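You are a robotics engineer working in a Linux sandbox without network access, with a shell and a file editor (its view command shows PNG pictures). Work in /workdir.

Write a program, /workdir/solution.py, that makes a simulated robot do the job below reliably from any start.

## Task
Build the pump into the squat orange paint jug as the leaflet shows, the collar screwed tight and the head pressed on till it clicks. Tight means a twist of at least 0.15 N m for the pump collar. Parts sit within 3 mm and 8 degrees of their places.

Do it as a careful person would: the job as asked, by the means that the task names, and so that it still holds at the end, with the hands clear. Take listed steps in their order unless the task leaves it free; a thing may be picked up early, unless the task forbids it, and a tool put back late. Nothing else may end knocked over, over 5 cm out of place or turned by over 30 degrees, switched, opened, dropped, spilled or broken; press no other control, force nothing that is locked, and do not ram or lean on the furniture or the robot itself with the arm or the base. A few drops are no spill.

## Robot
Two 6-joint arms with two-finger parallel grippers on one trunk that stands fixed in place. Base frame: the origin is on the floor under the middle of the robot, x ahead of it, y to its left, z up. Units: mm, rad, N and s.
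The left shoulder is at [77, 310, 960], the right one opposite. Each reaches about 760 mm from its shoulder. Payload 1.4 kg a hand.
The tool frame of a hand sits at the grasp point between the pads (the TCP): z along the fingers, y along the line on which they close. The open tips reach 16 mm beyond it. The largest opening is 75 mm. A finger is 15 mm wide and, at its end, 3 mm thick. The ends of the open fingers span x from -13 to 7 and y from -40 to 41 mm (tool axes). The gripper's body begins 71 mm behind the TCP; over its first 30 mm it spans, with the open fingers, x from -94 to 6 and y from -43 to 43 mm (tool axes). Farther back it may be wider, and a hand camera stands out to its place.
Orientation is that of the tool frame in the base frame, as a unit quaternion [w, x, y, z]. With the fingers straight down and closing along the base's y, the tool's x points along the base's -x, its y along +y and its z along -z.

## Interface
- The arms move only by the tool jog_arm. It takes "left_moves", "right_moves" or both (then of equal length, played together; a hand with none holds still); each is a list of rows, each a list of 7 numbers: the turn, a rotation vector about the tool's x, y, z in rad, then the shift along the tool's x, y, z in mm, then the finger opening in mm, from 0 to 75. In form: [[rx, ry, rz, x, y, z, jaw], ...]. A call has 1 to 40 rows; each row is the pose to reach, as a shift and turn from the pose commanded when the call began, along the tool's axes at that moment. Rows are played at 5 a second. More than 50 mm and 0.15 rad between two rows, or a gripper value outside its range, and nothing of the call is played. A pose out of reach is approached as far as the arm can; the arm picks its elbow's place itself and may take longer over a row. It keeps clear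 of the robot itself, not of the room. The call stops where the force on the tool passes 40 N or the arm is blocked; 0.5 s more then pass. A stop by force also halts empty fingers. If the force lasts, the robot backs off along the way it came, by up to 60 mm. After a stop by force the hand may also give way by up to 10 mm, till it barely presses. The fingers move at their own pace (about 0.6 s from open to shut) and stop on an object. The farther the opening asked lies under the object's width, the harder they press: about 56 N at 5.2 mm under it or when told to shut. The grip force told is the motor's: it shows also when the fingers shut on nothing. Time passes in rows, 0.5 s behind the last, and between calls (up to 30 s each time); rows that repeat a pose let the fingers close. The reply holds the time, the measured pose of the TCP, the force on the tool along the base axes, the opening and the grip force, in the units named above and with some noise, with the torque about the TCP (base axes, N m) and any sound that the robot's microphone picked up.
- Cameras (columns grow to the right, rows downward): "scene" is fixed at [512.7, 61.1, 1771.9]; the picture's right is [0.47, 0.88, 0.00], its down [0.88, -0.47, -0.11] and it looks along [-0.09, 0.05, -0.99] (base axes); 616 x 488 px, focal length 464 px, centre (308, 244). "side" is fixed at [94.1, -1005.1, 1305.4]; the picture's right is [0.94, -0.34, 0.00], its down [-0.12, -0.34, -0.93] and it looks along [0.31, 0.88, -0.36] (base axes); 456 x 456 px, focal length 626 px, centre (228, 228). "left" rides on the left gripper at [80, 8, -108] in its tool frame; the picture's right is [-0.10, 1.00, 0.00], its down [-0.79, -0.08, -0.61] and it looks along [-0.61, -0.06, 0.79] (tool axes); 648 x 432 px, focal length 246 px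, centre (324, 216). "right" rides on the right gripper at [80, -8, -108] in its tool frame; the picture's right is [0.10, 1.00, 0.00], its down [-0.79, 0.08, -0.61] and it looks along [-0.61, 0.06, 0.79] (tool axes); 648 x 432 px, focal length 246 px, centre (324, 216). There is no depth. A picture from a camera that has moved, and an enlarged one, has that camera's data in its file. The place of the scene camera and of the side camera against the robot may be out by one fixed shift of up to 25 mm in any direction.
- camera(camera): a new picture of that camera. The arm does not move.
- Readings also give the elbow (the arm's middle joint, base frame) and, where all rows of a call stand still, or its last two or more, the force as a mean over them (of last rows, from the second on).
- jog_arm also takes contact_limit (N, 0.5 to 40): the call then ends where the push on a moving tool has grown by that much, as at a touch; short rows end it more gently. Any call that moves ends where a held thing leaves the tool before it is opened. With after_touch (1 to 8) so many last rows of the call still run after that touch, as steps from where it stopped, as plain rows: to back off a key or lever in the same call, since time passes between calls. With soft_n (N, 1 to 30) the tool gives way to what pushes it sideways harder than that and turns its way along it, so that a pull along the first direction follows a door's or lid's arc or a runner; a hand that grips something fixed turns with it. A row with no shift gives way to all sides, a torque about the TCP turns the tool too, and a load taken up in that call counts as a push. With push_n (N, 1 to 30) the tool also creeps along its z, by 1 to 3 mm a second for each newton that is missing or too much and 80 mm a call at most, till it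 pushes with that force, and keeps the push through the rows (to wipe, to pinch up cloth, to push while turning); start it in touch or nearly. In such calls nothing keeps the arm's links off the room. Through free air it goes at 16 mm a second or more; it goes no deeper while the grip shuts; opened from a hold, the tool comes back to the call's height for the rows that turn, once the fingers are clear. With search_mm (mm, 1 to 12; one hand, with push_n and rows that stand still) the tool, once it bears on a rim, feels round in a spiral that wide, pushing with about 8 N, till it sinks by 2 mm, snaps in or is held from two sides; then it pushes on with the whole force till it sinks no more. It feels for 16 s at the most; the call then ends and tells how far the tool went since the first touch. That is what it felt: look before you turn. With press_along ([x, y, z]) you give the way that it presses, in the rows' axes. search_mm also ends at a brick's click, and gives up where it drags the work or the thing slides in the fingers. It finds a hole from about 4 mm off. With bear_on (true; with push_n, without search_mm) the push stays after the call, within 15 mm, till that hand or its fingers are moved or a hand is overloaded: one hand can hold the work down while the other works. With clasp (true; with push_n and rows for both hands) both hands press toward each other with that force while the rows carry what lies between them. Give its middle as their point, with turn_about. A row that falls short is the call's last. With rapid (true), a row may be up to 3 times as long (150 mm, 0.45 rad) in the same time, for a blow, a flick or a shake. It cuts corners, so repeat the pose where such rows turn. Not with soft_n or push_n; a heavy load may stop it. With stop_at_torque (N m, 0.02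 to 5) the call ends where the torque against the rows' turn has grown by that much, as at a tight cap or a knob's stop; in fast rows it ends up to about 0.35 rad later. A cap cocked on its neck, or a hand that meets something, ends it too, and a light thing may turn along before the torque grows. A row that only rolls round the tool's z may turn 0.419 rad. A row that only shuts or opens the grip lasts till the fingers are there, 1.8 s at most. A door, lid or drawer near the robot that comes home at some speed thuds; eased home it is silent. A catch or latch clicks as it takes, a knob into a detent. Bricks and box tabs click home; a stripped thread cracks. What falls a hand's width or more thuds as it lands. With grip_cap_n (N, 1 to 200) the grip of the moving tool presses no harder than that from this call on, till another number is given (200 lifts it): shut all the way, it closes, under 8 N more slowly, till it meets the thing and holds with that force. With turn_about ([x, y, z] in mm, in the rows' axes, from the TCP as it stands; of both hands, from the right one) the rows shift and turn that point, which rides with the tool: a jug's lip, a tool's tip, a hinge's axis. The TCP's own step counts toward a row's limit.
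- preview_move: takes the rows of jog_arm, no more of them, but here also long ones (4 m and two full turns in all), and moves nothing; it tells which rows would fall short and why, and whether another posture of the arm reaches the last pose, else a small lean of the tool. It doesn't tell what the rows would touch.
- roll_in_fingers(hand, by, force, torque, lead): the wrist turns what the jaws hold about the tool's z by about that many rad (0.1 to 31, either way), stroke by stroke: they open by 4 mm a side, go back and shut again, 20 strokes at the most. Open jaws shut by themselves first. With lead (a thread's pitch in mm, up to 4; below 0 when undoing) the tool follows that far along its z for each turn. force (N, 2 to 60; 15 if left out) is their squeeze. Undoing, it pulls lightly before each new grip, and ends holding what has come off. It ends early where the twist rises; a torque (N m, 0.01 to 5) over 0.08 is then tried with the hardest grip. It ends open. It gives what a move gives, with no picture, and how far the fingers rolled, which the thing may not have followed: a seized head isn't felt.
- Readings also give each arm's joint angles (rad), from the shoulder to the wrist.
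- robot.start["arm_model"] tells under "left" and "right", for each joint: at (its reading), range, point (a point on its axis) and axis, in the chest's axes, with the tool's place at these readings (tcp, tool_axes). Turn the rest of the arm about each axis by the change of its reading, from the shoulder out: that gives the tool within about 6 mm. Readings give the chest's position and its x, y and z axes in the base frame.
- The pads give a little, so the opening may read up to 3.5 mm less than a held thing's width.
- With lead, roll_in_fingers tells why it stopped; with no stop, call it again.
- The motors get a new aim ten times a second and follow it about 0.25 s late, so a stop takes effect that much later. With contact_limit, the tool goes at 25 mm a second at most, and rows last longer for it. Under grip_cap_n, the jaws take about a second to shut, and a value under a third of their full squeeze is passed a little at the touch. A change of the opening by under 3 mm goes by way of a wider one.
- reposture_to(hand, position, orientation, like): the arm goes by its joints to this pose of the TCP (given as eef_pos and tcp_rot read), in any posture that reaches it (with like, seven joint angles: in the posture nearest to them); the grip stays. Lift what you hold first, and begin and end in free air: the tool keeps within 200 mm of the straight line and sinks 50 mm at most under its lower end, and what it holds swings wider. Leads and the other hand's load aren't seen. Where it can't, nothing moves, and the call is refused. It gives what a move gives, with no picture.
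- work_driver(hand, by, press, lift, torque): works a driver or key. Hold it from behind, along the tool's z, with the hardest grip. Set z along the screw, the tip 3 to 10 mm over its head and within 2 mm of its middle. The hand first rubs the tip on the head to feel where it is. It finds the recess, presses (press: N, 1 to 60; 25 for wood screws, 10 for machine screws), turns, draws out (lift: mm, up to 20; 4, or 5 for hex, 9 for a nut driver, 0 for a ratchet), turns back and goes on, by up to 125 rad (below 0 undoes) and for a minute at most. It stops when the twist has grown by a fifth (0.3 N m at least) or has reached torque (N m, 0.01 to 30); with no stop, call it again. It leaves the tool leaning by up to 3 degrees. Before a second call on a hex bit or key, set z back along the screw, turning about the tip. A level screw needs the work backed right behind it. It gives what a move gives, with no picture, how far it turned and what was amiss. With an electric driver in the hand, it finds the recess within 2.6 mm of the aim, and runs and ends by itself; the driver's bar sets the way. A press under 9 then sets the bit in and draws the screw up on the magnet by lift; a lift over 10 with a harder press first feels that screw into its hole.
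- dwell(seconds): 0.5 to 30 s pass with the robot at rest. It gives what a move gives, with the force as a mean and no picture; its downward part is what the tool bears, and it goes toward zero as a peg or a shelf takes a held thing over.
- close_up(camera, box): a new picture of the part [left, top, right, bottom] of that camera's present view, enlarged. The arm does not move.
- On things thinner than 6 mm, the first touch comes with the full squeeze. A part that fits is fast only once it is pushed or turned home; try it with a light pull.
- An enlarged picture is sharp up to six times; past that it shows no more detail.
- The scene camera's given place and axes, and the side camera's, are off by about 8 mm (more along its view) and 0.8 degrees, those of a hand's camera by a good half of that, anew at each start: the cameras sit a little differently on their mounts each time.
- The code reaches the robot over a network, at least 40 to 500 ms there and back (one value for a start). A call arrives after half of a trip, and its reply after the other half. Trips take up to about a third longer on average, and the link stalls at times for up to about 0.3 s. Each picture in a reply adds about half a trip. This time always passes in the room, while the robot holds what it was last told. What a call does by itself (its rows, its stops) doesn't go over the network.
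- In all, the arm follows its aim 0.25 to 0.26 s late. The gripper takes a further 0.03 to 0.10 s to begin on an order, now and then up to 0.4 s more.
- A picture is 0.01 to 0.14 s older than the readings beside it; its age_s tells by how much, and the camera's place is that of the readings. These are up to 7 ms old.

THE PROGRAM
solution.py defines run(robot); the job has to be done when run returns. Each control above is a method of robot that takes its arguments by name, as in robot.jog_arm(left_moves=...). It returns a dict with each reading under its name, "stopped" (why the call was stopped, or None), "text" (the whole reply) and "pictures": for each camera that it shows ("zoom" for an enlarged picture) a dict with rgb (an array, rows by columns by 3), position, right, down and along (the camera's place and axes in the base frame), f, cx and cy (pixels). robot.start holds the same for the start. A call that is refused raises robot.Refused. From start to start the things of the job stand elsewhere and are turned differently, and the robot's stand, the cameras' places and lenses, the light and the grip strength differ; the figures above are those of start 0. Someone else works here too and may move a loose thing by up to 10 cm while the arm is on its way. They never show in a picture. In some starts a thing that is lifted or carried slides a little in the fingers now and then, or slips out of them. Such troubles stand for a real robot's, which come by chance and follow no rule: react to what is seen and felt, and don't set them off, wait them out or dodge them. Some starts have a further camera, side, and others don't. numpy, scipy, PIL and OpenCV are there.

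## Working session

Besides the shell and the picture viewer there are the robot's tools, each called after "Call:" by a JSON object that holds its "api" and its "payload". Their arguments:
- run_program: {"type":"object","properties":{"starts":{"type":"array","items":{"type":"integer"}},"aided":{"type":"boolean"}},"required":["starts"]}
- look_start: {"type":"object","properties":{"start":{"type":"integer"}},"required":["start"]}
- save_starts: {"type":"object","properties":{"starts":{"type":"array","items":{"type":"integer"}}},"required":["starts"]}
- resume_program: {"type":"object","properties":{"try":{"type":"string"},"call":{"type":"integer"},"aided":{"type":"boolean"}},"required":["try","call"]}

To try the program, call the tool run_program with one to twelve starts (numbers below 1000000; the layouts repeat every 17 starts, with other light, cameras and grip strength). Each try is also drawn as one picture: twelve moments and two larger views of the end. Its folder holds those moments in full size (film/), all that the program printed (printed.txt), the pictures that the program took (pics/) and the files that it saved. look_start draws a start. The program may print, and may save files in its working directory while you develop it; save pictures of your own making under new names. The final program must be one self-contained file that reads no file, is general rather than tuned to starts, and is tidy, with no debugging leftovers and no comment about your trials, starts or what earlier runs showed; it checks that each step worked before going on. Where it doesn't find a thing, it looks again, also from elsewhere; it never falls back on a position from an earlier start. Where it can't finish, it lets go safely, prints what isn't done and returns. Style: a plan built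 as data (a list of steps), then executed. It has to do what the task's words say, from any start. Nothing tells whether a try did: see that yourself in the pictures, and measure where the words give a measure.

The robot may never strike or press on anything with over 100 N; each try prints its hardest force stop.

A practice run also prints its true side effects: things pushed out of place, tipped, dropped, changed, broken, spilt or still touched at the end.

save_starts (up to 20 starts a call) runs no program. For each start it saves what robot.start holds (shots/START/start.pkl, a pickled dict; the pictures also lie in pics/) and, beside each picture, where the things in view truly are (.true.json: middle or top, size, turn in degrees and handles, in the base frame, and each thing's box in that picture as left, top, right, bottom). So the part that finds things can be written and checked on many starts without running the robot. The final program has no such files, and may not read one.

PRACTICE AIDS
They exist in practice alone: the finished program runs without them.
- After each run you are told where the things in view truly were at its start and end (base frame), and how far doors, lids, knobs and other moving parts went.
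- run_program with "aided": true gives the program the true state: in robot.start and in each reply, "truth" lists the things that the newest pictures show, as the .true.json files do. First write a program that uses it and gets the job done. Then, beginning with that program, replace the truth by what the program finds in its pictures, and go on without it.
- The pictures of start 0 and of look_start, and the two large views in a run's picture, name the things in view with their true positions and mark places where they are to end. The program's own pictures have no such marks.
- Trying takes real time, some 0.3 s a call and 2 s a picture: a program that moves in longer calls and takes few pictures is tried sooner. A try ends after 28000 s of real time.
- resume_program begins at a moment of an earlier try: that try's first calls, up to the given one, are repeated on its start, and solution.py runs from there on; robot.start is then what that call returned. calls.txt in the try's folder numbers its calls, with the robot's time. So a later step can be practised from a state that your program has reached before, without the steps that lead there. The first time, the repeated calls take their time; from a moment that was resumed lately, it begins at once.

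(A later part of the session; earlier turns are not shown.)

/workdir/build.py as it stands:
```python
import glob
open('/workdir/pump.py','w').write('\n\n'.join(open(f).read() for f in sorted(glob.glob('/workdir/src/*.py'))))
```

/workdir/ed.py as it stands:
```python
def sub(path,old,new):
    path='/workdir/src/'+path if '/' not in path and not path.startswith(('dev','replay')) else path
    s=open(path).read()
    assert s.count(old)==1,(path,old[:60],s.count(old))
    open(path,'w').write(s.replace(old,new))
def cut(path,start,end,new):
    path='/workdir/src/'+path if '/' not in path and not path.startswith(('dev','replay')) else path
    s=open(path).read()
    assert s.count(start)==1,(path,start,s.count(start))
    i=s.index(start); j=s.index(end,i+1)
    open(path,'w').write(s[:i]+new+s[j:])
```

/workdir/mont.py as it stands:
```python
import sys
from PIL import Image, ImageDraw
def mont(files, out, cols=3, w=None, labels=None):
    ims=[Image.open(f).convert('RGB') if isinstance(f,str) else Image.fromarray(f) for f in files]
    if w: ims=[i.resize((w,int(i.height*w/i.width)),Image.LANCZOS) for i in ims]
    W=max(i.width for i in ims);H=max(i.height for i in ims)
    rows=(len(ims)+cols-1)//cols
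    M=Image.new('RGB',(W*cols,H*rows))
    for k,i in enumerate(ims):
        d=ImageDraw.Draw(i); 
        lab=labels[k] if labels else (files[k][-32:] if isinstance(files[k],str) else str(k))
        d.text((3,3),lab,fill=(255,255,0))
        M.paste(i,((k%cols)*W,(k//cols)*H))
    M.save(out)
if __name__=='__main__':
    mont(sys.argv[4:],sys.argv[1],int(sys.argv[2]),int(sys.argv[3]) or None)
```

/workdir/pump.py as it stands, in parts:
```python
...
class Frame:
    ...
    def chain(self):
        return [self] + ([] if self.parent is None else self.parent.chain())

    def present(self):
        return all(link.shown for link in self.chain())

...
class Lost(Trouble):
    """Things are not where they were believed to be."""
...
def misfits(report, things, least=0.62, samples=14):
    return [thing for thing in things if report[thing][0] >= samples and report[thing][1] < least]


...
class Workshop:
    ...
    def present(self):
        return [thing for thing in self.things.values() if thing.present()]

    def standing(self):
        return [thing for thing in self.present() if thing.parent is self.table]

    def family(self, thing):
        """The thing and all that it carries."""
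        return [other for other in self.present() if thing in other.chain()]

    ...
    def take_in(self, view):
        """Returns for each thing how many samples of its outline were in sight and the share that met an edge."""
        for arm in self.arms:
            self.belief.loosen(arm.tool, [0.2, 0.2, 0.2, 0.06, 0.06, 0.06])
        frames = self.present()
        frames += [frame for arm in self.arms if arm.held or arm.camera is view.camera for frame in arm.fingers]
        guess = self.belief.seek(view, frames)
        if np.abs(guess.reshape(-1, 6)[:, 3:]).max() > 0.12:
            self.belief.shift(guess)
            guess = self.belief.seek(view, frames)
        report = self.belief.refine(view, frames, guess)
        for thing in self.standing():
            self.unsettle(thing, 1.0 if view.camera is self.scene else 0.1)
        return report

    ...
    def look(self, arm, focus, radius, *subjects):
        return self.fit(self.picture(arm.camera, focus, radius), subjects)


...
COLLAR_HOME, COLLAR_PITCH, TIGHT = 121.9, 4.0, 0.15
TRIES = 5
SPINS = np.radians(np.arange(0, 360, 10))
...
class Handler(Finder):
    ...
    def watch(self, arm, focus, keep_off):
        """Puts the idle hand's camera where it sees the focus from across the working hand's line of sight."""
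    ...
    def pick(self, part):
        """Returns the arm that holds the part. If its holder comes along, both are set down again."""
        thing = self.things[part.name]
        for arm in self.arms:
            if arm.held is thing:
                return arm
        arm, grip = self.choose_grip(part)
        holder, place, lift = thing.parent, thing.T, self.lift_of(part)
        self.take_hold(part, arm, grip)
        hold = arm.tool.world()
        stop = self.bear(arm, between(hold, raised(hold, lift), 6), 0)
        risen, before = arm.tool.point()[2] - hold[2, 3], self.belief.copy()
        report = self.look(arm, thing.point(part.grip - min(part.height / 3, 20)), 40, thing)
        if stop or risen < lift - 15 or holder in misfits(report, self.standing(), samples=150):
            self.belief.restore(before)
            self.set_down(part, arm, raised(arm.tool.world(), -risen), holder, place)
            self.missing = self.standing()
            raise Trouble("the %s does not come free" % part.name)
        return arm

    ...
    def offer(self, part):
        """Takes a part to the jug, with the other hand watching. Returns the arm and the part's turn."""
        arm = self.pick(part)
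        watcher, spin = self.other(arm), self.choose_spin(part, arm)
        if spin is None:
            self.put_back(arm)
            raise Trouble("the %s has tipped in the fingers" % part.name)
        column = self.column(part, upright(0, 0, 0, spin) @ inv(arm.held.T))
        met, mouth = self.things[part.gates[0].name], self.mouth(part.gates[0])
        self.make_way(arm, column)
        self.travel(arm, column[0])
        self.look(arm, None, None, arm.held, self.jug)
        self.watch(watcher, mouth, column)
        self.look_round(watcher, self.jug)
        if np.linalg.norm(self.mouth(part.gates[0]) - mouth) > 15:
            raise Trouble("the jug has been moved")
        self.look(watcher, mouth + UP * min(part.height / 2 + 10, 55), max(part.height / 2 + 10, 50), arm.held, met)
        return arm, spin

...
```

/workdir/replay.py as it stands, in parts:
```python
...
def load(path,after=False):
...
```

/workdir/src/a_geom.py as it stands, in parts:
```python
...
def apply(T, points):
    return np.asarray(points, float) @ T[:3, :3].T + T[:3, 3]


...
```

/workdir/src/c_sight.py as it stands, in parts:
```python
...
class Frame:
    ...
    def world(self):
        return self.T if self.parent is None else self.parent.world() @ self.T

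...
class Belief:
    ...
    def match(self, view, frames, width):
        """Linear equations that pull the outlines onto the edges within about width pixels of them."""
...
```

View /workdir/v/m.png

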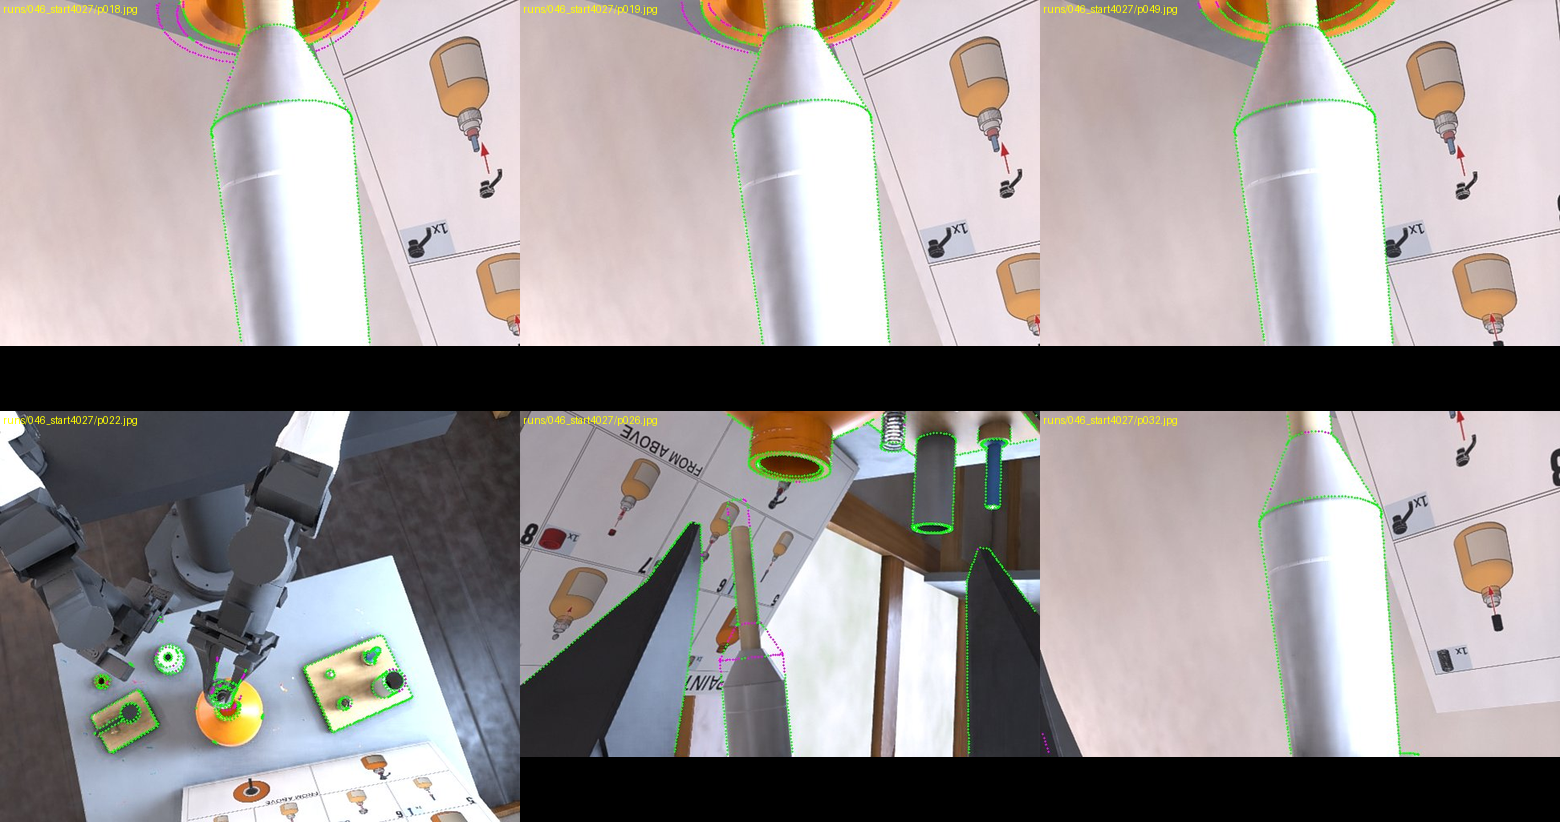

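```bash
cd /workdir; python3 - <<'E'
import re,glob,numpy as np,collections
n=0;bad=[]
for f in sorted(glob.glob('runs/03[4-9]*/dev.log')+glob.glob('runs/04*/dev.log')):
    L=open(f).read().splitlines(); fam=['jug']
    for i,l in enumerate(L[:-5]):
        if l.startswith('STATE'): fam.append(l.split()[1])
        m=re.match(r'p\d+ (#\d+) (left|right) f24\d .*held',l)
        if m and re.search(r'drive %s '%m.group(2)[0],L[i-1]) and float(re.search(r' w ([\d.]+)',L[i-1]).group(1))<60:
            k=i;c=[]
            while L[k].startswith('p') and L[k].split()[1]==m.group(1):
                c.append([a for a,b,s in re.findall(r' (\w+):(\d+)/([\d.]+)',L[k]) if a in fam and int(b)>=14 and float(s)<.62]); k+=1
            n+=1
            if c[0]: bad.append((f[5:-8],l.split()[0],c))
print(n); [print(b) for b in bad]
E
```

```text
674
('035_start3002', 'p049', [['jug', 'barrel'], ['jug', 'barrel'], ['jug', 'barrel']])
('035_start3002', 'p085', [['barrel', 'piston'], ['barrel', 'piston'], ['jug', 'barrel', 'piston']])
('035_start3002', 'p144', [['piston', 'collar', 'ring'], ['piston', 'collar', 'ring'], ['barrel', 'collar', 'ring']])
('035_start3013', 'p035', [['jug', 'barrel'], ['barrel'], ['barrel']])
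('035_start3013', 'p064', [['barrel'], ['barrel'], []])
('035_start3013', 'p122', [['collar'], ['collar'], ['collar']])
('040_start4027', 'p046', [['jug', 'barrel'], ['jug', 'barrel'], ['jug', 'barrel'], ['barrel']])
('045_start4040', 'p118', [['barrel'], ['jug', 'barrel'], [], ['jug']])
('045_start4040', 'p138', [['barrel'], ['barrel'], []])
('045_start4040', 'p157', [['jug'], ['jug'], []])
('046_start4062', 'p150', [['piston', 'collar', 'ring'], ['piston', 'collar', 'ring'], ['piston', 'collar'], ['jug', 'piston', 'ring']])
('046_start4062', 'p156', [['piston', 'collar', 'ring'], ['collar', 'ring'], ['piston', 'ring']])
('046_start4062', 'p160', [['collar', 'ring'], []])
```

```bash
cd /workdir; python3 - <<'E'
from ed import *
sub('g_job.py','''        self.look(arm, None, None, arm.held, self.jug)
        self.watch(watcher, mouth, column)
''','''        if misfits(self.look(arm, None, None, arm.held, self.jug), self.family(self.jug)):
            raise Lost([self.jug])
        self.watch(watcher, mouth, column)
''')
sub('g_job.py','holder in misfits(report, self.standing(), samples=150)','misfits(report, [holder], samples=150)')
sub('g_job.py','TRIES = 5','TRIES = 6')
sub('e_shop.py','''    return [thing for thing in things if report[thing][0] >= samples and report[thing][1] < least]
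''','''    return [thing for thing in things if thing in report and report[thing][0] >= samples and report[thing][1] < least]
''')
sub('e_shop.py','''        """Returns for each thing how many samples of its outline were in sight and the share that met an edge."""
''','''        """Returns for each thing how many samples of its outline were in sight and the share that met an edge.

        Held things are left out for the scene camera, from which the hand hides them.
        """
''')
sub('e_shop.py','''        frames = self.present()
        frames += [frame for arm in self.arms if arm.held or arm.camera is view.camera for frame in arm.fingers]
''','''        frames = [thing for thing in self.present() if view.camera is not self.scene or self.table in thing.chain()]
        frames += [each for arm in self.arms if arm.held in frames or arm.camera is view.camera for each in arm.fingers]
''')
E
python3 build.py; awk 'length>120' pump.py; grep -n "report\[" pump.py; cp stub.py solution.py
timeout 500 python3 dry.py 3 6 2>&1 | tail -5
```

```text
957:    return [thing for thing in things if thing in report and report[thing][0] >= samples and report[thing][1] < least]
1425:        counts, shares = np.transpose([report[member] for member in self.family(thing)])
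3 +turn [621.5 -35.7] ok 7s []
4 collar [422.2 -18.2] ok 7s []
5   ok 7s []
```

Call:
{"api": "run_program", "payload": {"starts": [4063,4064,4065,4066,4067,4068,4069,4070,4071,4072,4073,4074]}}

```text
start 4063: the program ran to its end; ended at 770 s after 397 calls; force stops 0; side effects: none; picture: runs/047_start4063/film.png
truly, at the start (base frame, mm): squat paint jug middle [612.0, -81.0, 807.0], turned -88.0 degrees; pump barrel middle [500.0, 181.0, 820.0], turned -96.0 degrees; valve ball middle [437.0, 112.0, 761.0], turned 174.0 degrees; pump spring middle [492.0, 106.0, 769.0], turned 174.0 degrees; pump piston middle [445.0, 187.0, 787.0], turned 174.0 degrees; dose ring middle [508.0, -175.0, 746.0], turned -169.0 degrees; pump collar middle [442.0, -209.0, 756.0], turned -73.0 degrees; pump head middle [530.0, -267.0, 776.0], turned -4.0 degrees; drying board middle [471.0, 149.0, 787.0], turned -96.0 degrees; peg block middle [531.0, -261.0, 758.0], turned -94.0 degrees
truly, at the end (base frame, mm): squat paint jug middle [611.0, -78.0, 807.0], turned -102.0 degrees; pump barrel middle [611.0, -79.0, 820.0], turned -135.0 degrees; valve ball middle [611.0, -79.0, 821.0], turned 134.0 degrees; pump spring middle [612.0, -79.0, 848.0], turned 132.0 degrees; pump piston middle [611.0, -78.0, 900.0], turned 75.0 degrees; dose ring middle [611.0, -78.0, 900.0], turned -170.0 degrees; pump collar middle [611.0, -78.0, 877.0], turned 92.0 degrees; pump head middle [585.0, -73.0, 937.0], turned -101.0 degrees; peg block middle [531.0, -261.0, 758.0], turned -94.0 degrees; drying board middle [471.0, 149.0, 787.0], turned -96.0 degrees
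finished: calls 397 t 770.3 real 931

start 4064: the program ran to its end; ended at 858 s after 368 calls; force stops 0; side effects: none; picture: runs/047_start4064/film.png
truly, at the start (base frame, mm): squat paint jug middle [604.0, -36.0, 807.0], turned -94.0 degrees; pump barrel middle [486.0, 133.0, 820.0], turned -99.0 degrees; valve ball middle [420.0, 68.0, 761.0], turned 171.0 degrees; pump spring middle [474.0, 59.0, 769.0], turned 171.0 degrees; pump piston middle [432.0, 142.0, 787.0], turned 171.0 degrees; dose ring middle [491.0, -247.0, 746.0], turned -158.0 degrees; pump collar middle [521.0, -177.0, 756.0], turned -89.0 degrees; pump head middle [612.0, -182.0, 776.0], turned 9.0 degrees
truly, at the end (base frame, mm): squat paint jug middle [604.0, -33.0, 807.0], turned -107.0 degrees; pump barrel middle [604.0, -33.0, 820.0], turned -124.0 degrees; valve ball middle [604.0, -33.0, 821.0], turned 54.0 degrees; pump spring middle [604.0, -33.0, 848.0], turned 132.0 degrees; pump piston middle [604.0, -32.0, 900.0], turned 47.0 degrees; dose ring middle [605.0, -32.0, 900.0], turned -139.0 degrees; pump collar middle [604.0, -33.0, 877.0], turned 86.0 degrees; pump head middle [579.0, -24.0, 936.0], turned -108.0 degrees; drying board middle [455.0, 103.0, 787.0], turned -99.0 degrees
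finished: calls 368 t 857.8 real 989

start 4065: the program ran to its end; ended at 670 s after 355 calls; force stops 0; side effects: none; picture: runs/047_start4065/film.png
truly, at the start (base frame, mm): squat paint jug middle [601.0, -59.0, 807.0], turned -59.0 degrees; pump barrel middle [483.0, 197.0, 820.0], turned -71.0 degrees; valve ball middle [456.0, 108.0, 761.0], turned -161.0 degrees; pump spring middle [508.0, 126.0, 769.0], turned -161.0 degrees; pump piston middle [431.0, 179.0, 787.0], turned -161.0 degrees; dose ring middle [445.0, -314.0, 746.0], turned 158.0 degrees; pump collar middle [460.0, -72.0, 756.0], turned -90.0 degrees; pump head middle [505.0, -241.0, 776.0], turned -6.0 degrees; peg block middle [505.0, -234.0, 758.0], turned -96.0 degrees; drying board middle [471.0, 156.0, 787.0], turned -71.0 degrees
truly, at the end (base frame, mm): squat paint jug middle [599.0, -58.0, 807.0], turned -72.0 degrees; valve ball middle [599.0, -59.0, 821.0], turned -145.0 degrees; pump spring middle [600.0, -59.0, 848.0], turned 175.0 degrees; pump piston middle [599.0, -58.0, 900.0], turned -152.0 degrees; dose ring middle [599.0, -58.0, 900.0], turned 177.0 degrees; pump collar middle [599.0, -58.0, 877.0], turned 45.0 degrees; pump head middle [574.0, -67.0, 937.0], turned -70.0 degrees; peg block middle [505.0, -234.0, 758.0], turned -95.0 degrees; drying board middle [470.0, 156.0, 787.0], turned -70.0 degrees
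TROUBLE call 147 pic 62 Trouble('the collar has been moved')
finished: calls 355 t 670.3 real 820

start 4066: the program ran to its end; ended at 808 s after 377 calls; force stops 0; side effects: none; picture: runs/047_start4066/film.png
truly, at the start (base frame, mm): squat paint jug middle [601.0, -25.0, 807.0], turned -86.0 degrees; pump barrel middle [474.0, 198.0, 820.0], turned -105.0 degrees; valve ball middle [401.0, 139.0, 761.0], turned 165.0 degrees; pump spring middle [455.0, 125.0, 769.0], turned 165.0 degrees; pump piston middle [421.0, 212.0, 787.0], turned 165.0 degrees; dose ring middle [479.0, -302.0, 746.0], turned -172.0 degrees; pump collar middle [488.0, -181.0, 756.0], turned -82.0 degrees; pump head middle [609.0, -184.0, 776.0], turned 18.0 degrees; drying board middle [441.0, 170.0, 787.0], turned -105.0 degrees
truly, at the end (base frame, mm): squat paint jug middle [602.0, -15.0, 807.0], turned -104.0 degrees; pump barrel middle [603.0, -15.0, 820.0], turned -158.0 degrees; valve ball middle [603.0, -15.0, 821.0], turned 85.0 degrees; pump spring middle [602.0, -16.0, 848.0], turned 124.0 degrees; pump piston middle [603.0, -15.0, 900.0], turned 23.0 degrees; dose ring middle [602.0, -15.0, 900.0], turned -145.0 degrees; pump collar middle [602.0, -15.0, 877.0], turned 78.0 degrees; pump head middle [576.0, -9.0, 937.0], turned -102.0 degrees; drying board middle [440.0, 171.0, 787.0], turned -105.0 degrees
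finished: calls 377 t 807.5 real 989

start 4067: the program ran to its end; ended at 799 s after 417 calls; force stops 0; side effects: none; picture: runs/047_start4067/film.png
truly, at the start (base frame, mm): squat paint jug middle [595.0, -62.0, 807.0], turned -150.0 degrees; pump barrel middle [581.0, 141.0, 820.0], turned -127.0 degrees; valve ball middle [492.0, 114.0, 761.0], turned 143.0 degrees; pump spring middle [536.0, 81.0, 769.0], turned 143.0 degrees; pump piston middle [538.0, 174.0, 787.0], turned 143.0 degrees; dose ring middle [301.0, -88.0, 746.0], turned 142.0 degrees; pump collar middle [372.0, -30.0, 756.0], turned -159.0 degrees; pump head middle [405.0, -137.0, 776.0], turned -28.0 degrees; peg block middle [408.0, -131.0, 758.0], turned -118.0 degrees; drying board middle [540.0, 128.0, 787.0], turned -127.0 degrees
truly, at the end (base frame, mm): squat paint jug middle [594.0, -60.0, 807.0], turned -157.0 degrees; pump barrel middle [594.0, -61.0, 820.0], turned -146.0 degrees; valve ball middle [594.0, -61.0, 821.0], turned 122.0 degrees; pump spring middle [595.0, -61.0, 848.0], turned 117.0 degrees; pump piston middle [594.0, -61.0, 900.0], turned 22.0 degrees; dose ring middle [594.0, -61.0, 900.0], turned 72.0 degrees; pump collar middle [594.0, -60.0, 877.0], turned -16.0 degrees; pump head middle [584.0, -36.0, 936.0], turned -157.0 degrees; peg block middle [409.0, -131.0, 758.0], turned -118.0 degrees; drying board middle [538.0, 130.0, 787.0], turned -127.0 degrees
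finished: calls 417 t 798.8 real 948

start 4068: the program ran to its end; ended at 787 s after 336 calls; force stops 0; side effects: none; picture: runs/047_start4068/film.png
truly, at the start (base frame, mm): squat paint jug middle [555.0, -93.0, 807.0], turned -116.0 degrees; pump barrel middle [507.0, 103.0, 820.0], turned -93.0 degrees; valve ball middle [448.0, 32.0, 761.0], turned 177.0 degrees; pump spring middle [503.0, 29.0, 769.0], turned 177.0 degrees; pump piston middle [452.0, 107.0, 787.0], turned 177.0 degrees; dose ring middle [427.0, -298.0, 746.0], turned -175.0 degrees; pump collar middle [437.0, -189.0, 756.0], turned -74.0 degrees; pump head middle [570.0, -241.0, 776.0], turned -18.0 degrees; drying board middle [480.0, 70.0, 787.0], turned -93.0 degrees
truly, at the end (base frame, mm): squat paint jug middle [552.0, -93.0, 807.0], turned -125.0 degrees; pump barrel middle [553.0, -93.0, 820.0], turned -129.0 degrees; valve ball middle [553.0, -93.0, 821.0], turned 153.0 degrees; pump spring middle [552.0, -93.0, 848.0], turned 150.0 degrees; pump piston middle [552.0, -93.0, 900.0], turned 82.0 degrees; dose ring middle [552.0, -93.0, 900.0], turned -157.0 degrees; pump collar middle [552.0, -93.0, 877.0], turned 87.0 degrees; pump head middle [531.0, -78.0, 937.0], turned -126.0 degrees; peg block middle [572.0, -235.0, 758.0], turned -108.0 degrees; drying board middle [479.0, 69.0, 787.0], turned -93.0 degrees
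finished: calls 336 t 786.7 real 928

start 4069: the program ran to its end; ended at 693 s after 345 calls; force stops 0; side effects: none; picture: runs/047_start4069/film.png
truly, at the start (base frame, mm): squat paint jug middle [599.0, -41.0, 807.0], turned -85.0 degrees; pump barrel middle [482.0, 173.0, 820.0], turned -93.0 degrees; valve ball middle [423.0, 101.0, 761.0], turned 177.0 degrees; pump spring middle [478.0, 98.0, 769.0], turned 177.0 degrees; pump piston middle [427.0, 176.0, 787.0], turned 177.0 degrees; dose ring middle [394.0, -185.0, 746.0], turned -156.0 degrees; pump collar middle [465.0, -59.0, 756.0], turned -100.0 degrees; pump head middle [577.0, -189.0, 776.0], turned -2.0 degrees; drying board middle [455.0, 139.0, 787.0], turned -93.0 degrees; peg block middle [577.0, -182.0, 758.0], turned -92.0 degrees
truly, at the end (base frame, mm): squat paint jug middle [598.0, -38.0, 807.0], turned -99.0 degrees; pump barrel middle [598.0, -38.0, 820.0], turned -122.0 degrees; valve ball middle [598.0, -38.0, 821.0], turned 140.0 degrees; pump spring middle [599.0, -38.0, 848.0], turned 145.0 degrees; pump piston middle [597.0, -38.0, 900.0], turned 69.0 degrees; dose ring middle [597.0, -39.0, 900.0], turned -106.0 degrees; pump collar middle [598.0, -38.0, 877.0], turned 56.0 degrees; pump head middle [568.0, -34.0, 935.0], turned -97.0 degrees; drying board middle [455.0, 139.0, 787.0], turned -94.0 degrees; peg block middle [576.0, -182.0, 758.0], turned -91.0 degrees
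finished: calls 345 t 693.4 real 865

start 4070: the program ran to its end; ended at 650 s after 349 calls; force stops 0; side effects: none; picture: runs/047_start4070/film.png
truly, at the start (base frame, mm): squat paint jug middle [556.0, -31.0, 807.0], turned -69.0 degrees; pump barrel middle [542.0, 193.0, 820.0], turned -74.0 degrees; valve ball middle [509.0, 106.0, 761.0], turned -164.0 degrees; pump spring middle [562.0, 121.0, 769.0], turned -164.0 degrees; pump piston middle [489.0, 178.0, 787.0], turned -164.0 degrees; dose ring middle [455.0, -281.0, 746.0], turned -176.0 degrees; pump collar middle [476.0, -218.0, 756.0], turned -109.0 degrees; pump head middle [569.0, -271.0, 776.0], turned 5.0 degrees; peg block middle [569.0, -264.0, 758.0], turned -85.0 degrees
truly, at the end (base frame, mm): squat paint jug middle [555.0, -28.0, 807.0], turned -79.0 degrees; pump barrel middle [556.0, -27.0, 820.0], turned -101.0 degrees; valve ball middle [556.0, -27.0, 821.0], turned -154.0 degrees; pump spring middle [555.0, -27.0, 848.0], turned 137.0 degrees; pump piston middle [555.0, -28.0, 900.0], turned 141.0 degrees; dose ring middle [555.0, -28.0, 900.0], turned -146.0 degrees; pump collar middle [555.0, -28.0, 877.0], turned 76.0 degrees; pump head middle [529.0, -33.0, 936.0], turned -79.0 degrees; peg block middle [569.0, -264.0, 758.0], turned -85.0 degrees; drying board middle [526.0, 152.0, 787.0], turned -73.0 degrees
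finished: calls 349 t 650.3 real 823

start 4071: the program ran to its end; ended at 685 s after 350 calls; force stops 0; side effects: none; picture: runs/047_start4071/film.png
truly, at the start (base frame, mm): squat paint jug middle [538.0, -79.0, 807.0], turned -73.0 degrees; pump barrel middle [578.0, 125.0, 820.0], turned -114.0 degrees; valve ball middle [497.0, 80.0, 761.0], turned 156.0 degrees; pump spring middle [547.0, 57.0, 769.0], turned 156.0 degrees; pump piston middle [528.0, 148.0, 787.0], turned 156.0 degrees; dose ring middle [389.0, -267.0, 746.0], turned 167.0 degrees; pump collar middle [405.0, -188.0, 756.0], turned -80.0 degrees; pump head middle [521.0, -277.0, 776.0], turned 6.0 degrees; peg block middle [521.0, -270.0, 758.0], turned -84.0 degrees; drying board middle [541.0, 104.0, 787.0], turned -114.0 degrees
truly, at the end (base frame, mm): squat paint jug middle [532.0, -78.0, 807.0], turned -87.0 degrees; pump barrel middle [532.0, -78.0, 820.0], turned -154.0 degrees; valve ball middle [532.0, -78.0, 821.0], turned 56.0 degrees; pump spring middle [532.0, -78.0, 848.0], turned 136.0 degrees; pump piston middle [532.0, -78.0, 900.0], turned 96.0 degrees; dose ring middle [532.0, -78.0, 900.0], turned 148.0 degrees; pump collar middle [532.0, -78.0, 877.0], turned 106.0 degrees; pump head middle [506.0, -79.0, 937.0], turned -87.0 degrees; peg block middle [521.0, -270.0, 758.0], turned -85.0 degrees; drying board middle [539.0, 105.0, 787.0], turned -114.0 degrees
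finished: calls 350 t 685.0 real 824

start 4072: the program ran to its end; ended at 680 s after 380 calls; force stops 0; side effects: none; picture: runs/047_start4072/film.png
truly, at the start (base frame, mm): squat paint jug middle [555.0, -52.0, 807.0], turned -105.0 degrees; pump barrel middle [532.0, 157.0, 820.0], turned -111.0 degrees; valve ball middle [454.0, 106.0, 761.0], turned 159.0 degrees; pump spring middle [506.0, 87.0, 769.0], turned 159.0 degrees; pump piston middle [481.0, 176.0, 787.0], turned 159.0 degrees; dose ring middle [440.0, -313.0, 746.0], turned 143.0 degrees; pump collar middle [432.0, -140.0, 756.0], turned -95.0 degrees; pump head middle [580.0, -219.0, 776.0], turned -15.0 degrees
truly, at the end (base frame, mm): squat paint jug middle [553.0, -51.0, 807.0], turned -117.0 degrees; pump barrel middle [553.0, -51.0, 820.0], turned -134.0 degrees; valve ball middle [553.0, -51.0, 821.0], turned 152.0 degrees; pump spring middle [554.0, -51.0, 848.0], turned 133.0 degrees; pump piston middle [553.0, -50.0, 900.0], turned 77.0 degrees; dose ring middle [553.0, -50.0, 900.0], turned 172.0 degrees; pump collar middle [553.0, -51.0, 877.0], turned 72.0 degrees; pump head middle [529.0, -38.0, 936.0], turned -117.0 degrees; drying board middle [495.0, 133.0, 787.0], turned -110.0 degrees; peg block middle [581.0, -213.0, 758.0], turned -104.0 degrees
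finished: calls 380 t 680.1 real 811

start 4073: the program ran to its end; ended at 791 s after 371 calls; force stops 0; side effects: none; picture: runs/047_start4073/film.png
truly, at the start (base frame, mm): squat paint jug middle [530.0, -43.0, 807.0], turned -74.0 degrees; pump barrel middle [557.0, 209.0, 820.0], turned -86.0 degrees; valve ball middle [507.0, 131.0, 761.0], turned -176.0 degrees; pump spring middle [562.0, 135.0, 769.0], turned -176.0 degrees; pump piston middle [502.0, 205.0, 787.0], turned -176.0 degrees; dose ring middle [475.0, -275.0, 746.0], turned 158.0 degrees; pump collar middle [410.0, -108.0, 756.0], turned -101.0 degrees; pump head middle [555.0, -235.0, 776.0], turned -17.0 degrees; peg block middle [556.0, -229.0, 758.0], turned -107.0 degrees
truly, at the end (base frame, mm): squat paint jug middle [528.0, -38.0, 807.0], turned -91.0 degrees; pump barrel middle [528.0, -38.0, 820.0], turned -138.0 degrees; valve ball middle [528.0, -38.0, 821.0], turned 152.0 degrees; pump spring middle [528.0, -38.0, 848.0], turned 133.0 degrees; pump piston middle [528.0, -38.0, 900.0], turned 111.0 degrees; dose ring middle [528.0, -38.0, 900.0], turned -174.0 degrees; pump collar middle [528.0, -38.0, 877.0], turned 74.0 degrees; pump head middle [501.0, -38.0, 937.0], turned -90.0 degrees; peg block middle [556.0, -229.0, 758.0], turned -106.0 degrees; drying board middle [533.0, 175.0, 787.0], turned -86.0 degrees
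TROUBLE call 170 pic 70 Lost('it has lost the collar')
finished: calls 371 t 790.6 real 913

start 4074: the program ran to its end; ended at 644 s after 336 calls; force stops 0; side effects: none; picture: runs/047_start4074/film.png
truly, at the start (base frame, mm): squat paint jug middle [555.0, -72.0, 807.0], turned -98.0 degrees; pump barrel middle [520.0, 140.0, 820.0], turned -73.0 degrees; valve ball middle [489.0, 53.0, 761.0], turned -163.0 degrees; pump spring middle [541.0, 68.0, 769.0], turned -163.0 degrees; pump piston middle [467.0, 124.0, 787.0], turned -163.0 degrees; dose ring middle [393.0, -197.0, 746.0], turned -145.0 degrees; pump collar middle [414.0, -104.0, 756.0], turned -53.0 degrees; pump head middle [519.0, -212.0, 776.0], turned -25.0 degrees; drying board middle [506.0, 99.0, 787.0], turned -73.0 degrees; peg block middle [522.0, -206.0, 758.0], turned -115.0 degrees
truly, at the end (base frame, mm): squat paint jug middle [554.0, -69.0, 807.0], turned -108.0 degrees; pump barrel middle [554.0, -70.0, 820.0], turned -101.0 degrees; valve ball middle [554.0, -70.0, 821.0], turned 179.0 degrees; pump spring middle [554.0, -71.0, 848.0], turned 177.0 degrees; pump piston middle [554.0, -70.0, 900.0], turned 131.0 degrees; dose ring middle [554.0, -69.0, 900.0], turned -108.0 degrees; pump collar middle [554.0, -69.0, 877.0], turned 107.0 degrees; pump head middle [528.0, -62.0, 936.0], turned -107.0 degrees; peg block middle [521.0, -206.0, 758.0], turned -114.0 degrees; drying board middle [505.0, 99.0, 787.0], turned -73.0 degrees
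finished: calls 336 t 643.5 real 829
```

```bash
cd /workdir; cat ends.py | head -30; ls runs/047_start4069 | grep -v "^p[0-9]"; sed -n '/===== 9/,$p' runs/047_start4069/dev.log | grep -v settle | cut -c1-200 | tail -42
```

```text
calls.txt
dev.log
film
film.png
pics
printed.txt
solution.py
state_0.pkl
state_1.pkl
state_10.pkl
state_11.pkl
state_2.pkl
state_3.pkl
state_4.pkl
state_5.pkl
state_6.pkl
state_7.pkl
state_8.pkl
state_9.pkl
LINED head 0 pics 2 off [ 0.6 -0.5  4.5] tilt 0.3
  #315 DIP head 199.9 -8.5 -> 193.0 moved [ 1.2  0.9 -6.9] dq [ 0.5 17.  -6.3 -2.3  0.6 -0.3] F [-3.6 -1.6  0.3]
  #316 bear r 21 push 9 asked [ 0.   0.  -9.7] err [0.8 1.1 3.3] F [-1.4  0.   3.1] T10 [ 0.   0.4 -0.5] w 30.8
p122 #317 left f1396 0.2s dtool [0.5 0.4 0.8] held [-0.  -0.   0.1  0.4  0.6  0.6] piston:45/0.91 collar:145/0.76 ring:120/0.83 head:242/0.94 rightF:96/1.02 rightF:46/0.96
  #318 EVENT jog_arm ['heard: snap']
  #318 bear r 21 push 14 asked [ 0.   0.  -5.3] err [-0.5 -0.3  1.4] F [-1.4  1.1  1.2] T10 [-0.3  0.  -0.2] w 30.8
  #319 jaws r 46.6 -> 47.0 F [-1.9 -0.3  0. ] grip 0.0
  #320 drive r 9 asked [-0.  -0.  34.9] err [ 1.6 -0.2 -1.9] F [-0.9  0.5 -1.1] w 47.0 q3 1.1
p123 #321 left f1315 0.2s dtool [-0.3 -0.1 -0.3] piston:48/0.64 collar:100/0.96 ring:117/0.94 head:378/0.92 leftF:27/1.00
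p124 #322 right f602 0.2s dtool [ 0.6 -2.3 -2. ] piston:32/0.94 collar:85/0.94 ring:129/0.95 head:429/0.87 rightF:31/0.96 rightF:44/0.95
STATE head world [603.9 -38.5 921.3] in jug [ -2.3  -1.2 183.6] tilt 4.9 yaw -52 truth None None None None jug None None
SAVED 9 at call 322
DONE 9 call 322 t 645.5 real 820
===== 10 turn the spout over the label
p125 #323 left f842 0.2s dtool [-0.1  0.4  0.1] jug:135/0.99 collar:179/0.98 block:155/0.96
LABEL -98.7 sd 0.38 None
STROKE head right lean 45 yaw 47 asked -48 gets -48
  #324 drive l 23 asked [-227.5  303.4  -38.8] err [-0.  -0.5  2.2] F [2.  0.  1.2] w 74.8 q3 2.0
  #325 drive r 15 asked [-7.3 -7.5 16.9] err [ 0.4  0.6 -1.4] F [-3.3 -0.5 -0.9] w 63.1 q3 0.9
p126 #326 right f245 0.2s dtool [-0.1 -1.2  3.6] piston:9/0.45 collar:40/0.88 ring:27/0.96 head:147/0.95 board:136/0.96 rightF:66/1.00 rightF:68/0.97
  #327 drive r 8 asked [ -0.3  -0.1 -31.7] err [-0.9 -0.7  2.8] F [-2.1 -0.1 -0.5] w 47.2 q3 1.0
p127 #329 right f702 0.2s dtool [ 0.4  0.2 -0.8] piston:34/0.31 collar:10/0.88 ring:116/0.93 head:416/0.86 rightF:99/0.95 rightF:119/0.83
p128 #329 right f702 0.2s dtool [-1.7 -0.7 -0.7] piston:34/0.88 collar:8/0.81 ring:119/0.94 head:419/0.87 rightF:99/0.95 rightF:119/0.83
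  #330 drive r 5 asked [ -0.2   0.6 -14.1] err [0.3 0.2 1.9] F [-4.1 -1.   0.1] w 47.2 q3 1.1
p129 #331 right f899 0.2s dtool [-0.2 -0.9  0.3] piston:31/0.97 ring:8/0.97 head:534/0.86 rightF:140/0.91 rightF:143/0.77
  #337 jaws r 0 -> 30.7 F [ 1.3  0.  -0.2] grip 52.5
  #338 bear r 19 push 1 asked [-2.9  6.5  0. ] err [0.  1.3 0.6] F [-3.8 -2.3  0.2] T10 [0.3 0.1 0.6] w 30.7
  #339 jaws r 46.6 -> 46.6 F [-3.8 -1.2 -1.5] grip 0.1
  #340 drive r 9 asked [-0.  -0.  34.9] err [-0.5 -0.7 -2.4] F [-3.5 -1.9 -1.7] w 46.6 q3 0.9
p130 #341 left f1473 0.2s dtool [ 3.  -4.2  5. ] piston:18/0.98 collar:85/0.95 ring:48/0.90 head:87/0.94 leftF:126/0.91
p131 #342 right f689 0.2s dtool [ 1.6 -2.1 -2.4] piston:31/0.96 collar:67/0.93 ring:125/0.94 head:414/0.87 rightF:53/0.93 rightF:68/0.94
p132 #343 left f1473 0.2s dtool [2.7 1.8 1.6] jug:170/0.94 collar:103/0.96 board:210/0.93 block:199/0.91 leftF:137/0.87
LABEL -98.6 sd 0.31 None
STATE head world [606.9 -37.3 921.2] in jug [ -2.    0.4 183.1] tilt 3.5 yaw -98 truth None None None None jug None None
SAVED 10 at call 343
DONE 10 call 343 t 682.8 real 860
===== 11 take the hands clear
  #344 bear r 5 push 0 asked [ 0.  0. 10.] err [ 0.  -0.7 -2.1] F [-4.4 -2.4 -1.1] T10 [ 0.3 -0.1 -0.3] w 46.6
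  #345 drive r 29 asked [-295.3 -359.7   -5.4] err [-1.6  1.8  1. ] F [ 2.2 -1.   1.3] w 46.6 q3 2.1
SAVED 11 at call 345
DONE 11 call 345 t 693.4 real 865
finished: calls 345 t 693.4 real 865
```

```bash
cd /workdir; python3 - <<'E'
import re,glob,numpy as np
v=[]
for f in sorted(glob.glob('runs/03[3-9]*/dev.log')+glob.glob('runs/04*/dev.log')):
    s=[l for l in open(f) if l.startswith('STATE head')]
    if len(s)==2:
        r=[]
        for l in s:
            p=np.array(re.search(r'in jug \[([^\]]*)\]',l).group(1).split(),float); r+= [round(np.hypot(*p[:2]),1),p[2],float(re.search(r'tilt ([\d.]+)',l).group(1))]
        v.append((r[3:],r[:3],f[5:-8]))
v.sort(reverse=True); print(len(v)); [print([float(a) for a in x[0]],[float(a) for a in x[1]],x[2]) for x in v[:12]]
print(np.percentile([x[0][0] for x in v],[10,50,90]))
E
```

```text
97
[2.3, 183.7, 3.2] [0.6, 183.0, 2.3] 040_start4033
[2.0, 183.5, 2.6] [1.1, 182.9, 2.3] 034_start2010
[2.0, 183.1, 3.5] [2.6, 183.6, 4.9] 047_start4069
[1.7, 182.8, 1.3] [0.3, 182.7, 1.3] 047_start4065
[1.2, 184.0, 0.2] [0.6, 183.0, 1.1] 045_start4057
[1.2, 182.3, 0.5] [0.3, 183.2, 0.0] 039_start4025
[1.1, 183.3, 2.9] [1.9, 183.4, 3.8] 033_start1023
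[1.0, 182.8, 1.9] [0.3, 183.0, 1.1] 034_start2009
[0.9, 183.2, 0.6] [0.1, 183.0, 0.8] 043_start4040
[0.9, 183.1, 1.8] [1.0, 183.2, 2.3] 037_start4008
[0.8, 183.4, 3.3] [0.1, 183.0, 1.1] 037_start4013
[0.8, 182.9, 0.5] [0.5, 182.8, 0.9] 037_start4005
[0.1  0.4  0.84]
```

```bash
cd /workdir; R=runs/047_start4069; python3 mont.py v/m.png 3 520 $R/p122.jpg $R/p123.jpg $R/p124.jpg $R/p128.jpg $R/p130.jpg $R/p131.jpg; cat > t37.py <<'E'
from replay import *
import sys
for run in sys.argv[1:]:
    fs=sorted(glob.glob('runs/%s/p*.pkl'%run))[-14:]
    print(run)
    for f in fs:
        J,v,d=load(f,True); out=[]
        for n,z in (('piston',70),('ring',6),('head',14)):
            M=inv(J.jug.world())@J.things[n].world(); out.append('%s %s tilt %s'%(n,apply(M,UP*z),np.degrees(M[:2,2])))
        print(f[-8:-4],d['cam'][0],*out)
E
python3 t37.py 047_start4069 040_start4033 034_start2010 2>&1 | cut -c1-190
```

```text
047_start4069
p119 l piston [  0.1  -0.3 195.2] tilt [-0.  -0.1] ring [  0.4  -0.7 159.7] tilt [ 0.  -0.1] head [ -2.1   2.  229.7] tilt [-0.7  1. ]
p120 l piston [  0.1  -0.3 195.2] tilt [-0.  -0.1] ring [  0.4  -0.7 159.7] tilt [ 0.  -0.2] head [  0.    0.6 214.2] tilt [ 0.4 -0.4]
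p121 r piston [  0.1  -0.2 195.1] tilt [-0. -0.] ring [  0.4  -0.7 159.7] tilt [ 0.  -0.2] head [  0.7  -0.8 213.9] tilt [ 0.3 -0.1]
p122 l piston [  1.5   0.6 195.1] tilt [0.6 0.4] ring [  0.4  -0.7 159.7] tilt [-0.1 -0.2] head [  0.7   2.7 202.6] tilt [ 0.5 -0.3]
p123 l piston [  0.7   0.2 195.2] tilt [0.3 0.2] ring [ -0.6  -0.8 159.6] tilt [-0.3 -0.2] head [ -2.9  -2.7 197.2] tilt [-3.8 -2.8]
p124 r piston [  1.3  -1.  195.2] tilt [ 0.5 -0.3] ring [ -0.8  -0.6 159.7] tilt [-0.3 -0.1] head [ -3.3  -1.9 197.5] tilt [-4.1 -2.7]
p125 l piston [  1.2  -1.2 195.2] tilt [ 0.6 -0.4] ring [ -0.9  -0.7 159.7] tilt [-0.3 -0.1] head [ -3.3  -2.1 197.5] tilt [-4.  -2.8]
p126 r piston [  1.1  -1.  195.2] tilt [ 0.7 -0.3] ring [ -1.   -0.7 159.7] tilt [-0.3 -0.1] head [ -3.4  -2.  197.5] tilt [-4.2 -2.8]
p127 r piston [  1.1  -1.  195.2] tilt [ 0.7 -0.4] ring [ -1.   -0.7 159.7] tilt [-0.3 -0.1] head [ -3.5  -2.  197.5] tilt [-4.2 -2.8]
p128 r piston [ -0.6   0.5 195.2] tilt [-0.3  0.3] ring [ -1.   -0.7 159.7] tilt [-0.2 -0.1] head [ -3.4  -2.  197.6] tilt [-3.4 -2. ]
p129 r piston [ -0.8   0.4 195.2] tilt [-0.5  0.3] ring [ -1.   -0.7 159.7] tilt [-0.2 -0.1] head [ -3.3  -2.  197.6] tilt [-3.6 -2.1]
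p130 l piston [ -1.2  -0.4 195.2] tilt [-0.8 -0.2] ring [ -0.6  -0.6 159.7] tilt [ 0.1 -0.2] head [ -3.3   1.  197.4] tilt [-3.1  0.8]
p131 r piston [ -1.5   0.1 195.2] tilt [-0.8  0.1] ring [ -0.6  -0.6 159.7] tilt [ 0.1 -0.2] head [ -2.8   0.5 197.4] tilt [-3.2  0.9]
p132 l piston [ -1.6   0.3 195.2] tilt [-0.9  0.1] ring [ -0.8  -0.4 159.4] tilt [-0.  -0.2] head [ -2.8   0.6 197.1] tilt [-3.4  0.7]
040_start4033
p124 r piston [ -1.    0.1 195.2] tilt [-0.1 -0. ] ring [ -1.1  -0.1 159.7] tilt [-0.1 -0.1] head [ -1.8   0.  197. ] tilt [-2.4 -0.6]
p125 r piston [ -1.    0.1 195.2] tilt [-0.2  0. ] ring [ -1.2  -0.1 159.7] tilt [-0.  -0.1] head [ -1.7   0.  197. ] tilt [-2.4 -0.6]
p126 r piston [ -1.    0.1 195.2] tilt [-0.2  0. ] ring [ -1.2  -0.1 159.7] tilt [-0.  -0.1] head [ -1.7   0.  197. ] tilt [-2.4 -0.5]
p127 l piston [ -0.7   0.1 195.2] tilt [-0.1  0. ] ring [ -0.8  -0.  159.7] tilt [-0.  -0.1] head [ -0.   -0.  197.8] tilt [ 0. -0.]
p128 r piston [ -0.3   0.8 195.2] tilt [0.  0.3] ring [ -0.6   0.5 159.8] tilt [-0.1 -0.3] head [ -1.9   2.3 197.6] tilt [-1.6  3.4]
p129 l piston [ -0.4   0.6 195.2] tilt [-0.   0.2] ring [ -0.8   0.4 159.7] tilt [-0.1 -0.3] head [ -2.    2.1 197.5] tilt [-1.6  3.5]
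p130 l piston [ -0.3   0.9 195.2] tilt [0.  0.3] ring [ -0.5   0.5 159.8] tilt [ 0.  -0.3] head [ -1.7   2.3 197.6] tilt [-1.4  3.5]
p131 l piston [ -0.2   1.  195.2] tilt [0.  0.3] ring [ -0.4   0.5 159.8] tilt [ 0.1 -0.2] head [ -2.1   2.7 197.6] tilt [-1.4  3.7]
p132 l piston [ -0.3   1.  195.2] tilt [0.  0.4] ring [ -0.4   0.5 159.8] tilt [ 0.  -0.2] head [ -2.    2.6 197.6] tilt [-1.4  3.7]
p133 l piston [ -0.4   1.  195.2] tilt [0.  0.4] ring [ -0.5   0.5 159.8] tilt [-0.  -0.2] head [ -1.9   2.6 197.6] tilt [-1.5  3.7]
p134 r piston [ -0.2   0.6 195.2] tilt [0.  0.2] ring [ -0.3   0.3 159.8] tilt [-0.  -0.2] head [ -0.4   3.5 197.9] tilt [-0.4  3.1]
p135 l piston [ -0.1   0.9 195.2] tilt [0.1 0.3] ring [ -0.1   0.6 159.8] tilt [ 0.1 -0.3] head [ -1.6   2.5 197.7] tilt [-1.1  3.1]
p136 l piston [ -0.1   0.8 195.2] tilt [0.  0.2] ring [ -0.1   0.6 159.8] tilt [ 0.1 -0.4] head [ -1.7   2.5 197.7] tilt [-1.1  3.1]
p137 r piston [ -0.2   0.8 195.2] tilt [0.  0.2] ring [ -0.2   0.5 159.8] tilt [ 0.1 -0.4] head [ -1.8   2.4 197.7] tilt [-1.1  3. ]
034_start2010
p138 r piston [ -1.5  -0.1 195.1] tilt [-0.3 -0.2] ring [ -1.4   0.1 159.6] tilt [-0.2 -0.2] head [ -2.2  -0.2 196.9] tilt [-2.3 -0.7]
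p139 r piston [ -1.6  -0.1 195.1] tilt [-0.4 -0.1] ring [ -1.5   0.1 159.6] tilt [-0.1 -0.2] head [ -2.3  -0.2 196.9] tilt [-2.3 -0.7]
p140 r piston [ -1.6  -0.  195.1] tilt [-0.5 -0.1] ring [ -1.5   0.1 159.6] tilt [-0.1 -0.3] head [ -2.3  -0.2 196.9] tilt [-2.4 -0.7]
p141 l piston [ -1.1  -0.  195.1] tilt [-0.3 -0.1] ring [ -1.    0.1 159.6] tilt [-0.1 -0.2] head [ -0.7  -0.  196.9] tilt [-0.4  0.1]
p142 l piston [ -1.1  -0.  195.1] tilt [-0.3 -0.1] ring [ -1.    0.1 159.6] tilt [-0.1 -0.2] head [ -0.8  -0.1 197.4] tilt [-0.3  0.2]
p143 r piston [ -0.9   0.5 195.1] tilt [-0.3  0.1] ring [ -1.   -0.  159.6] tilt [ 0.  -0.5] head [ -2.    1.  197.4] tilt [-1.7  1.7]
p144 l piston [ -0.8   0.7 195.1] tilt [-0.3  0.1] ring [ -0.8   0.1 159.7] tilt [ 0.1 -0.4] head [ -1.7   1.1 197.5] tilt [-1.6  1.8]
p145 l piston [ -1.    0.8 195.1] tilt [-0.3  0.1] ring [ -0.9   0.1 159.7] tilt [ 0.1 -0.3] head [ -1.9   1.3 197.4] tilt [-1.8  2. ]
p146 l piston [ -1.1   0.7 195.1] tilt [-0.4  0.1] ring [ -1.    0.1 159.7] tilt [ 0.  -0.3] head [ -1.8   1.2 197.3] tilt [-1.8  2. ]
p147 l piston [ -1.2   0.7 195.1] tilt [-0.4  0.1] ring [ -1.    0.1 159.7] tilt [ 0.  -0.3] head [ -1.7   1.2 197.3] tilt [-1.9  2. ]
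p148 r piston [ -1.1   0.8 195.2] tilt [-0.4  0.2] ring [ -0.8   0.2 159.7] tilt [-0.1 -0.2] head [ -0.9   2.  197.2] tilt [-0.9  2. ]
p149 l piston [ -1.1   0.9 195.2] tilt [-0.4  0.2] ring [ -0.3   0.7 159.7] tilt [ 0.1 -0.3] head [ -1.3   1.5 197.3] tilt [-1.   2.2]
p150 l piston [ -1.1   0.9 195.2] tilt [-0.4  0.2] ring [ -0.3   0.7 159.7] tilt [ 0.1 -0.3] head [ -1.3   1.6 197.4] tilt [-1.   2.3]
p151 r piston [ -1.6   1.  195.2] tilt [-0.6  0.2] ring [ -0.6   0.8 159.7] tilt [-0.2 -0.3] head [ -1.9   1.7 197.5] tilt [-1.3  2.3]
```

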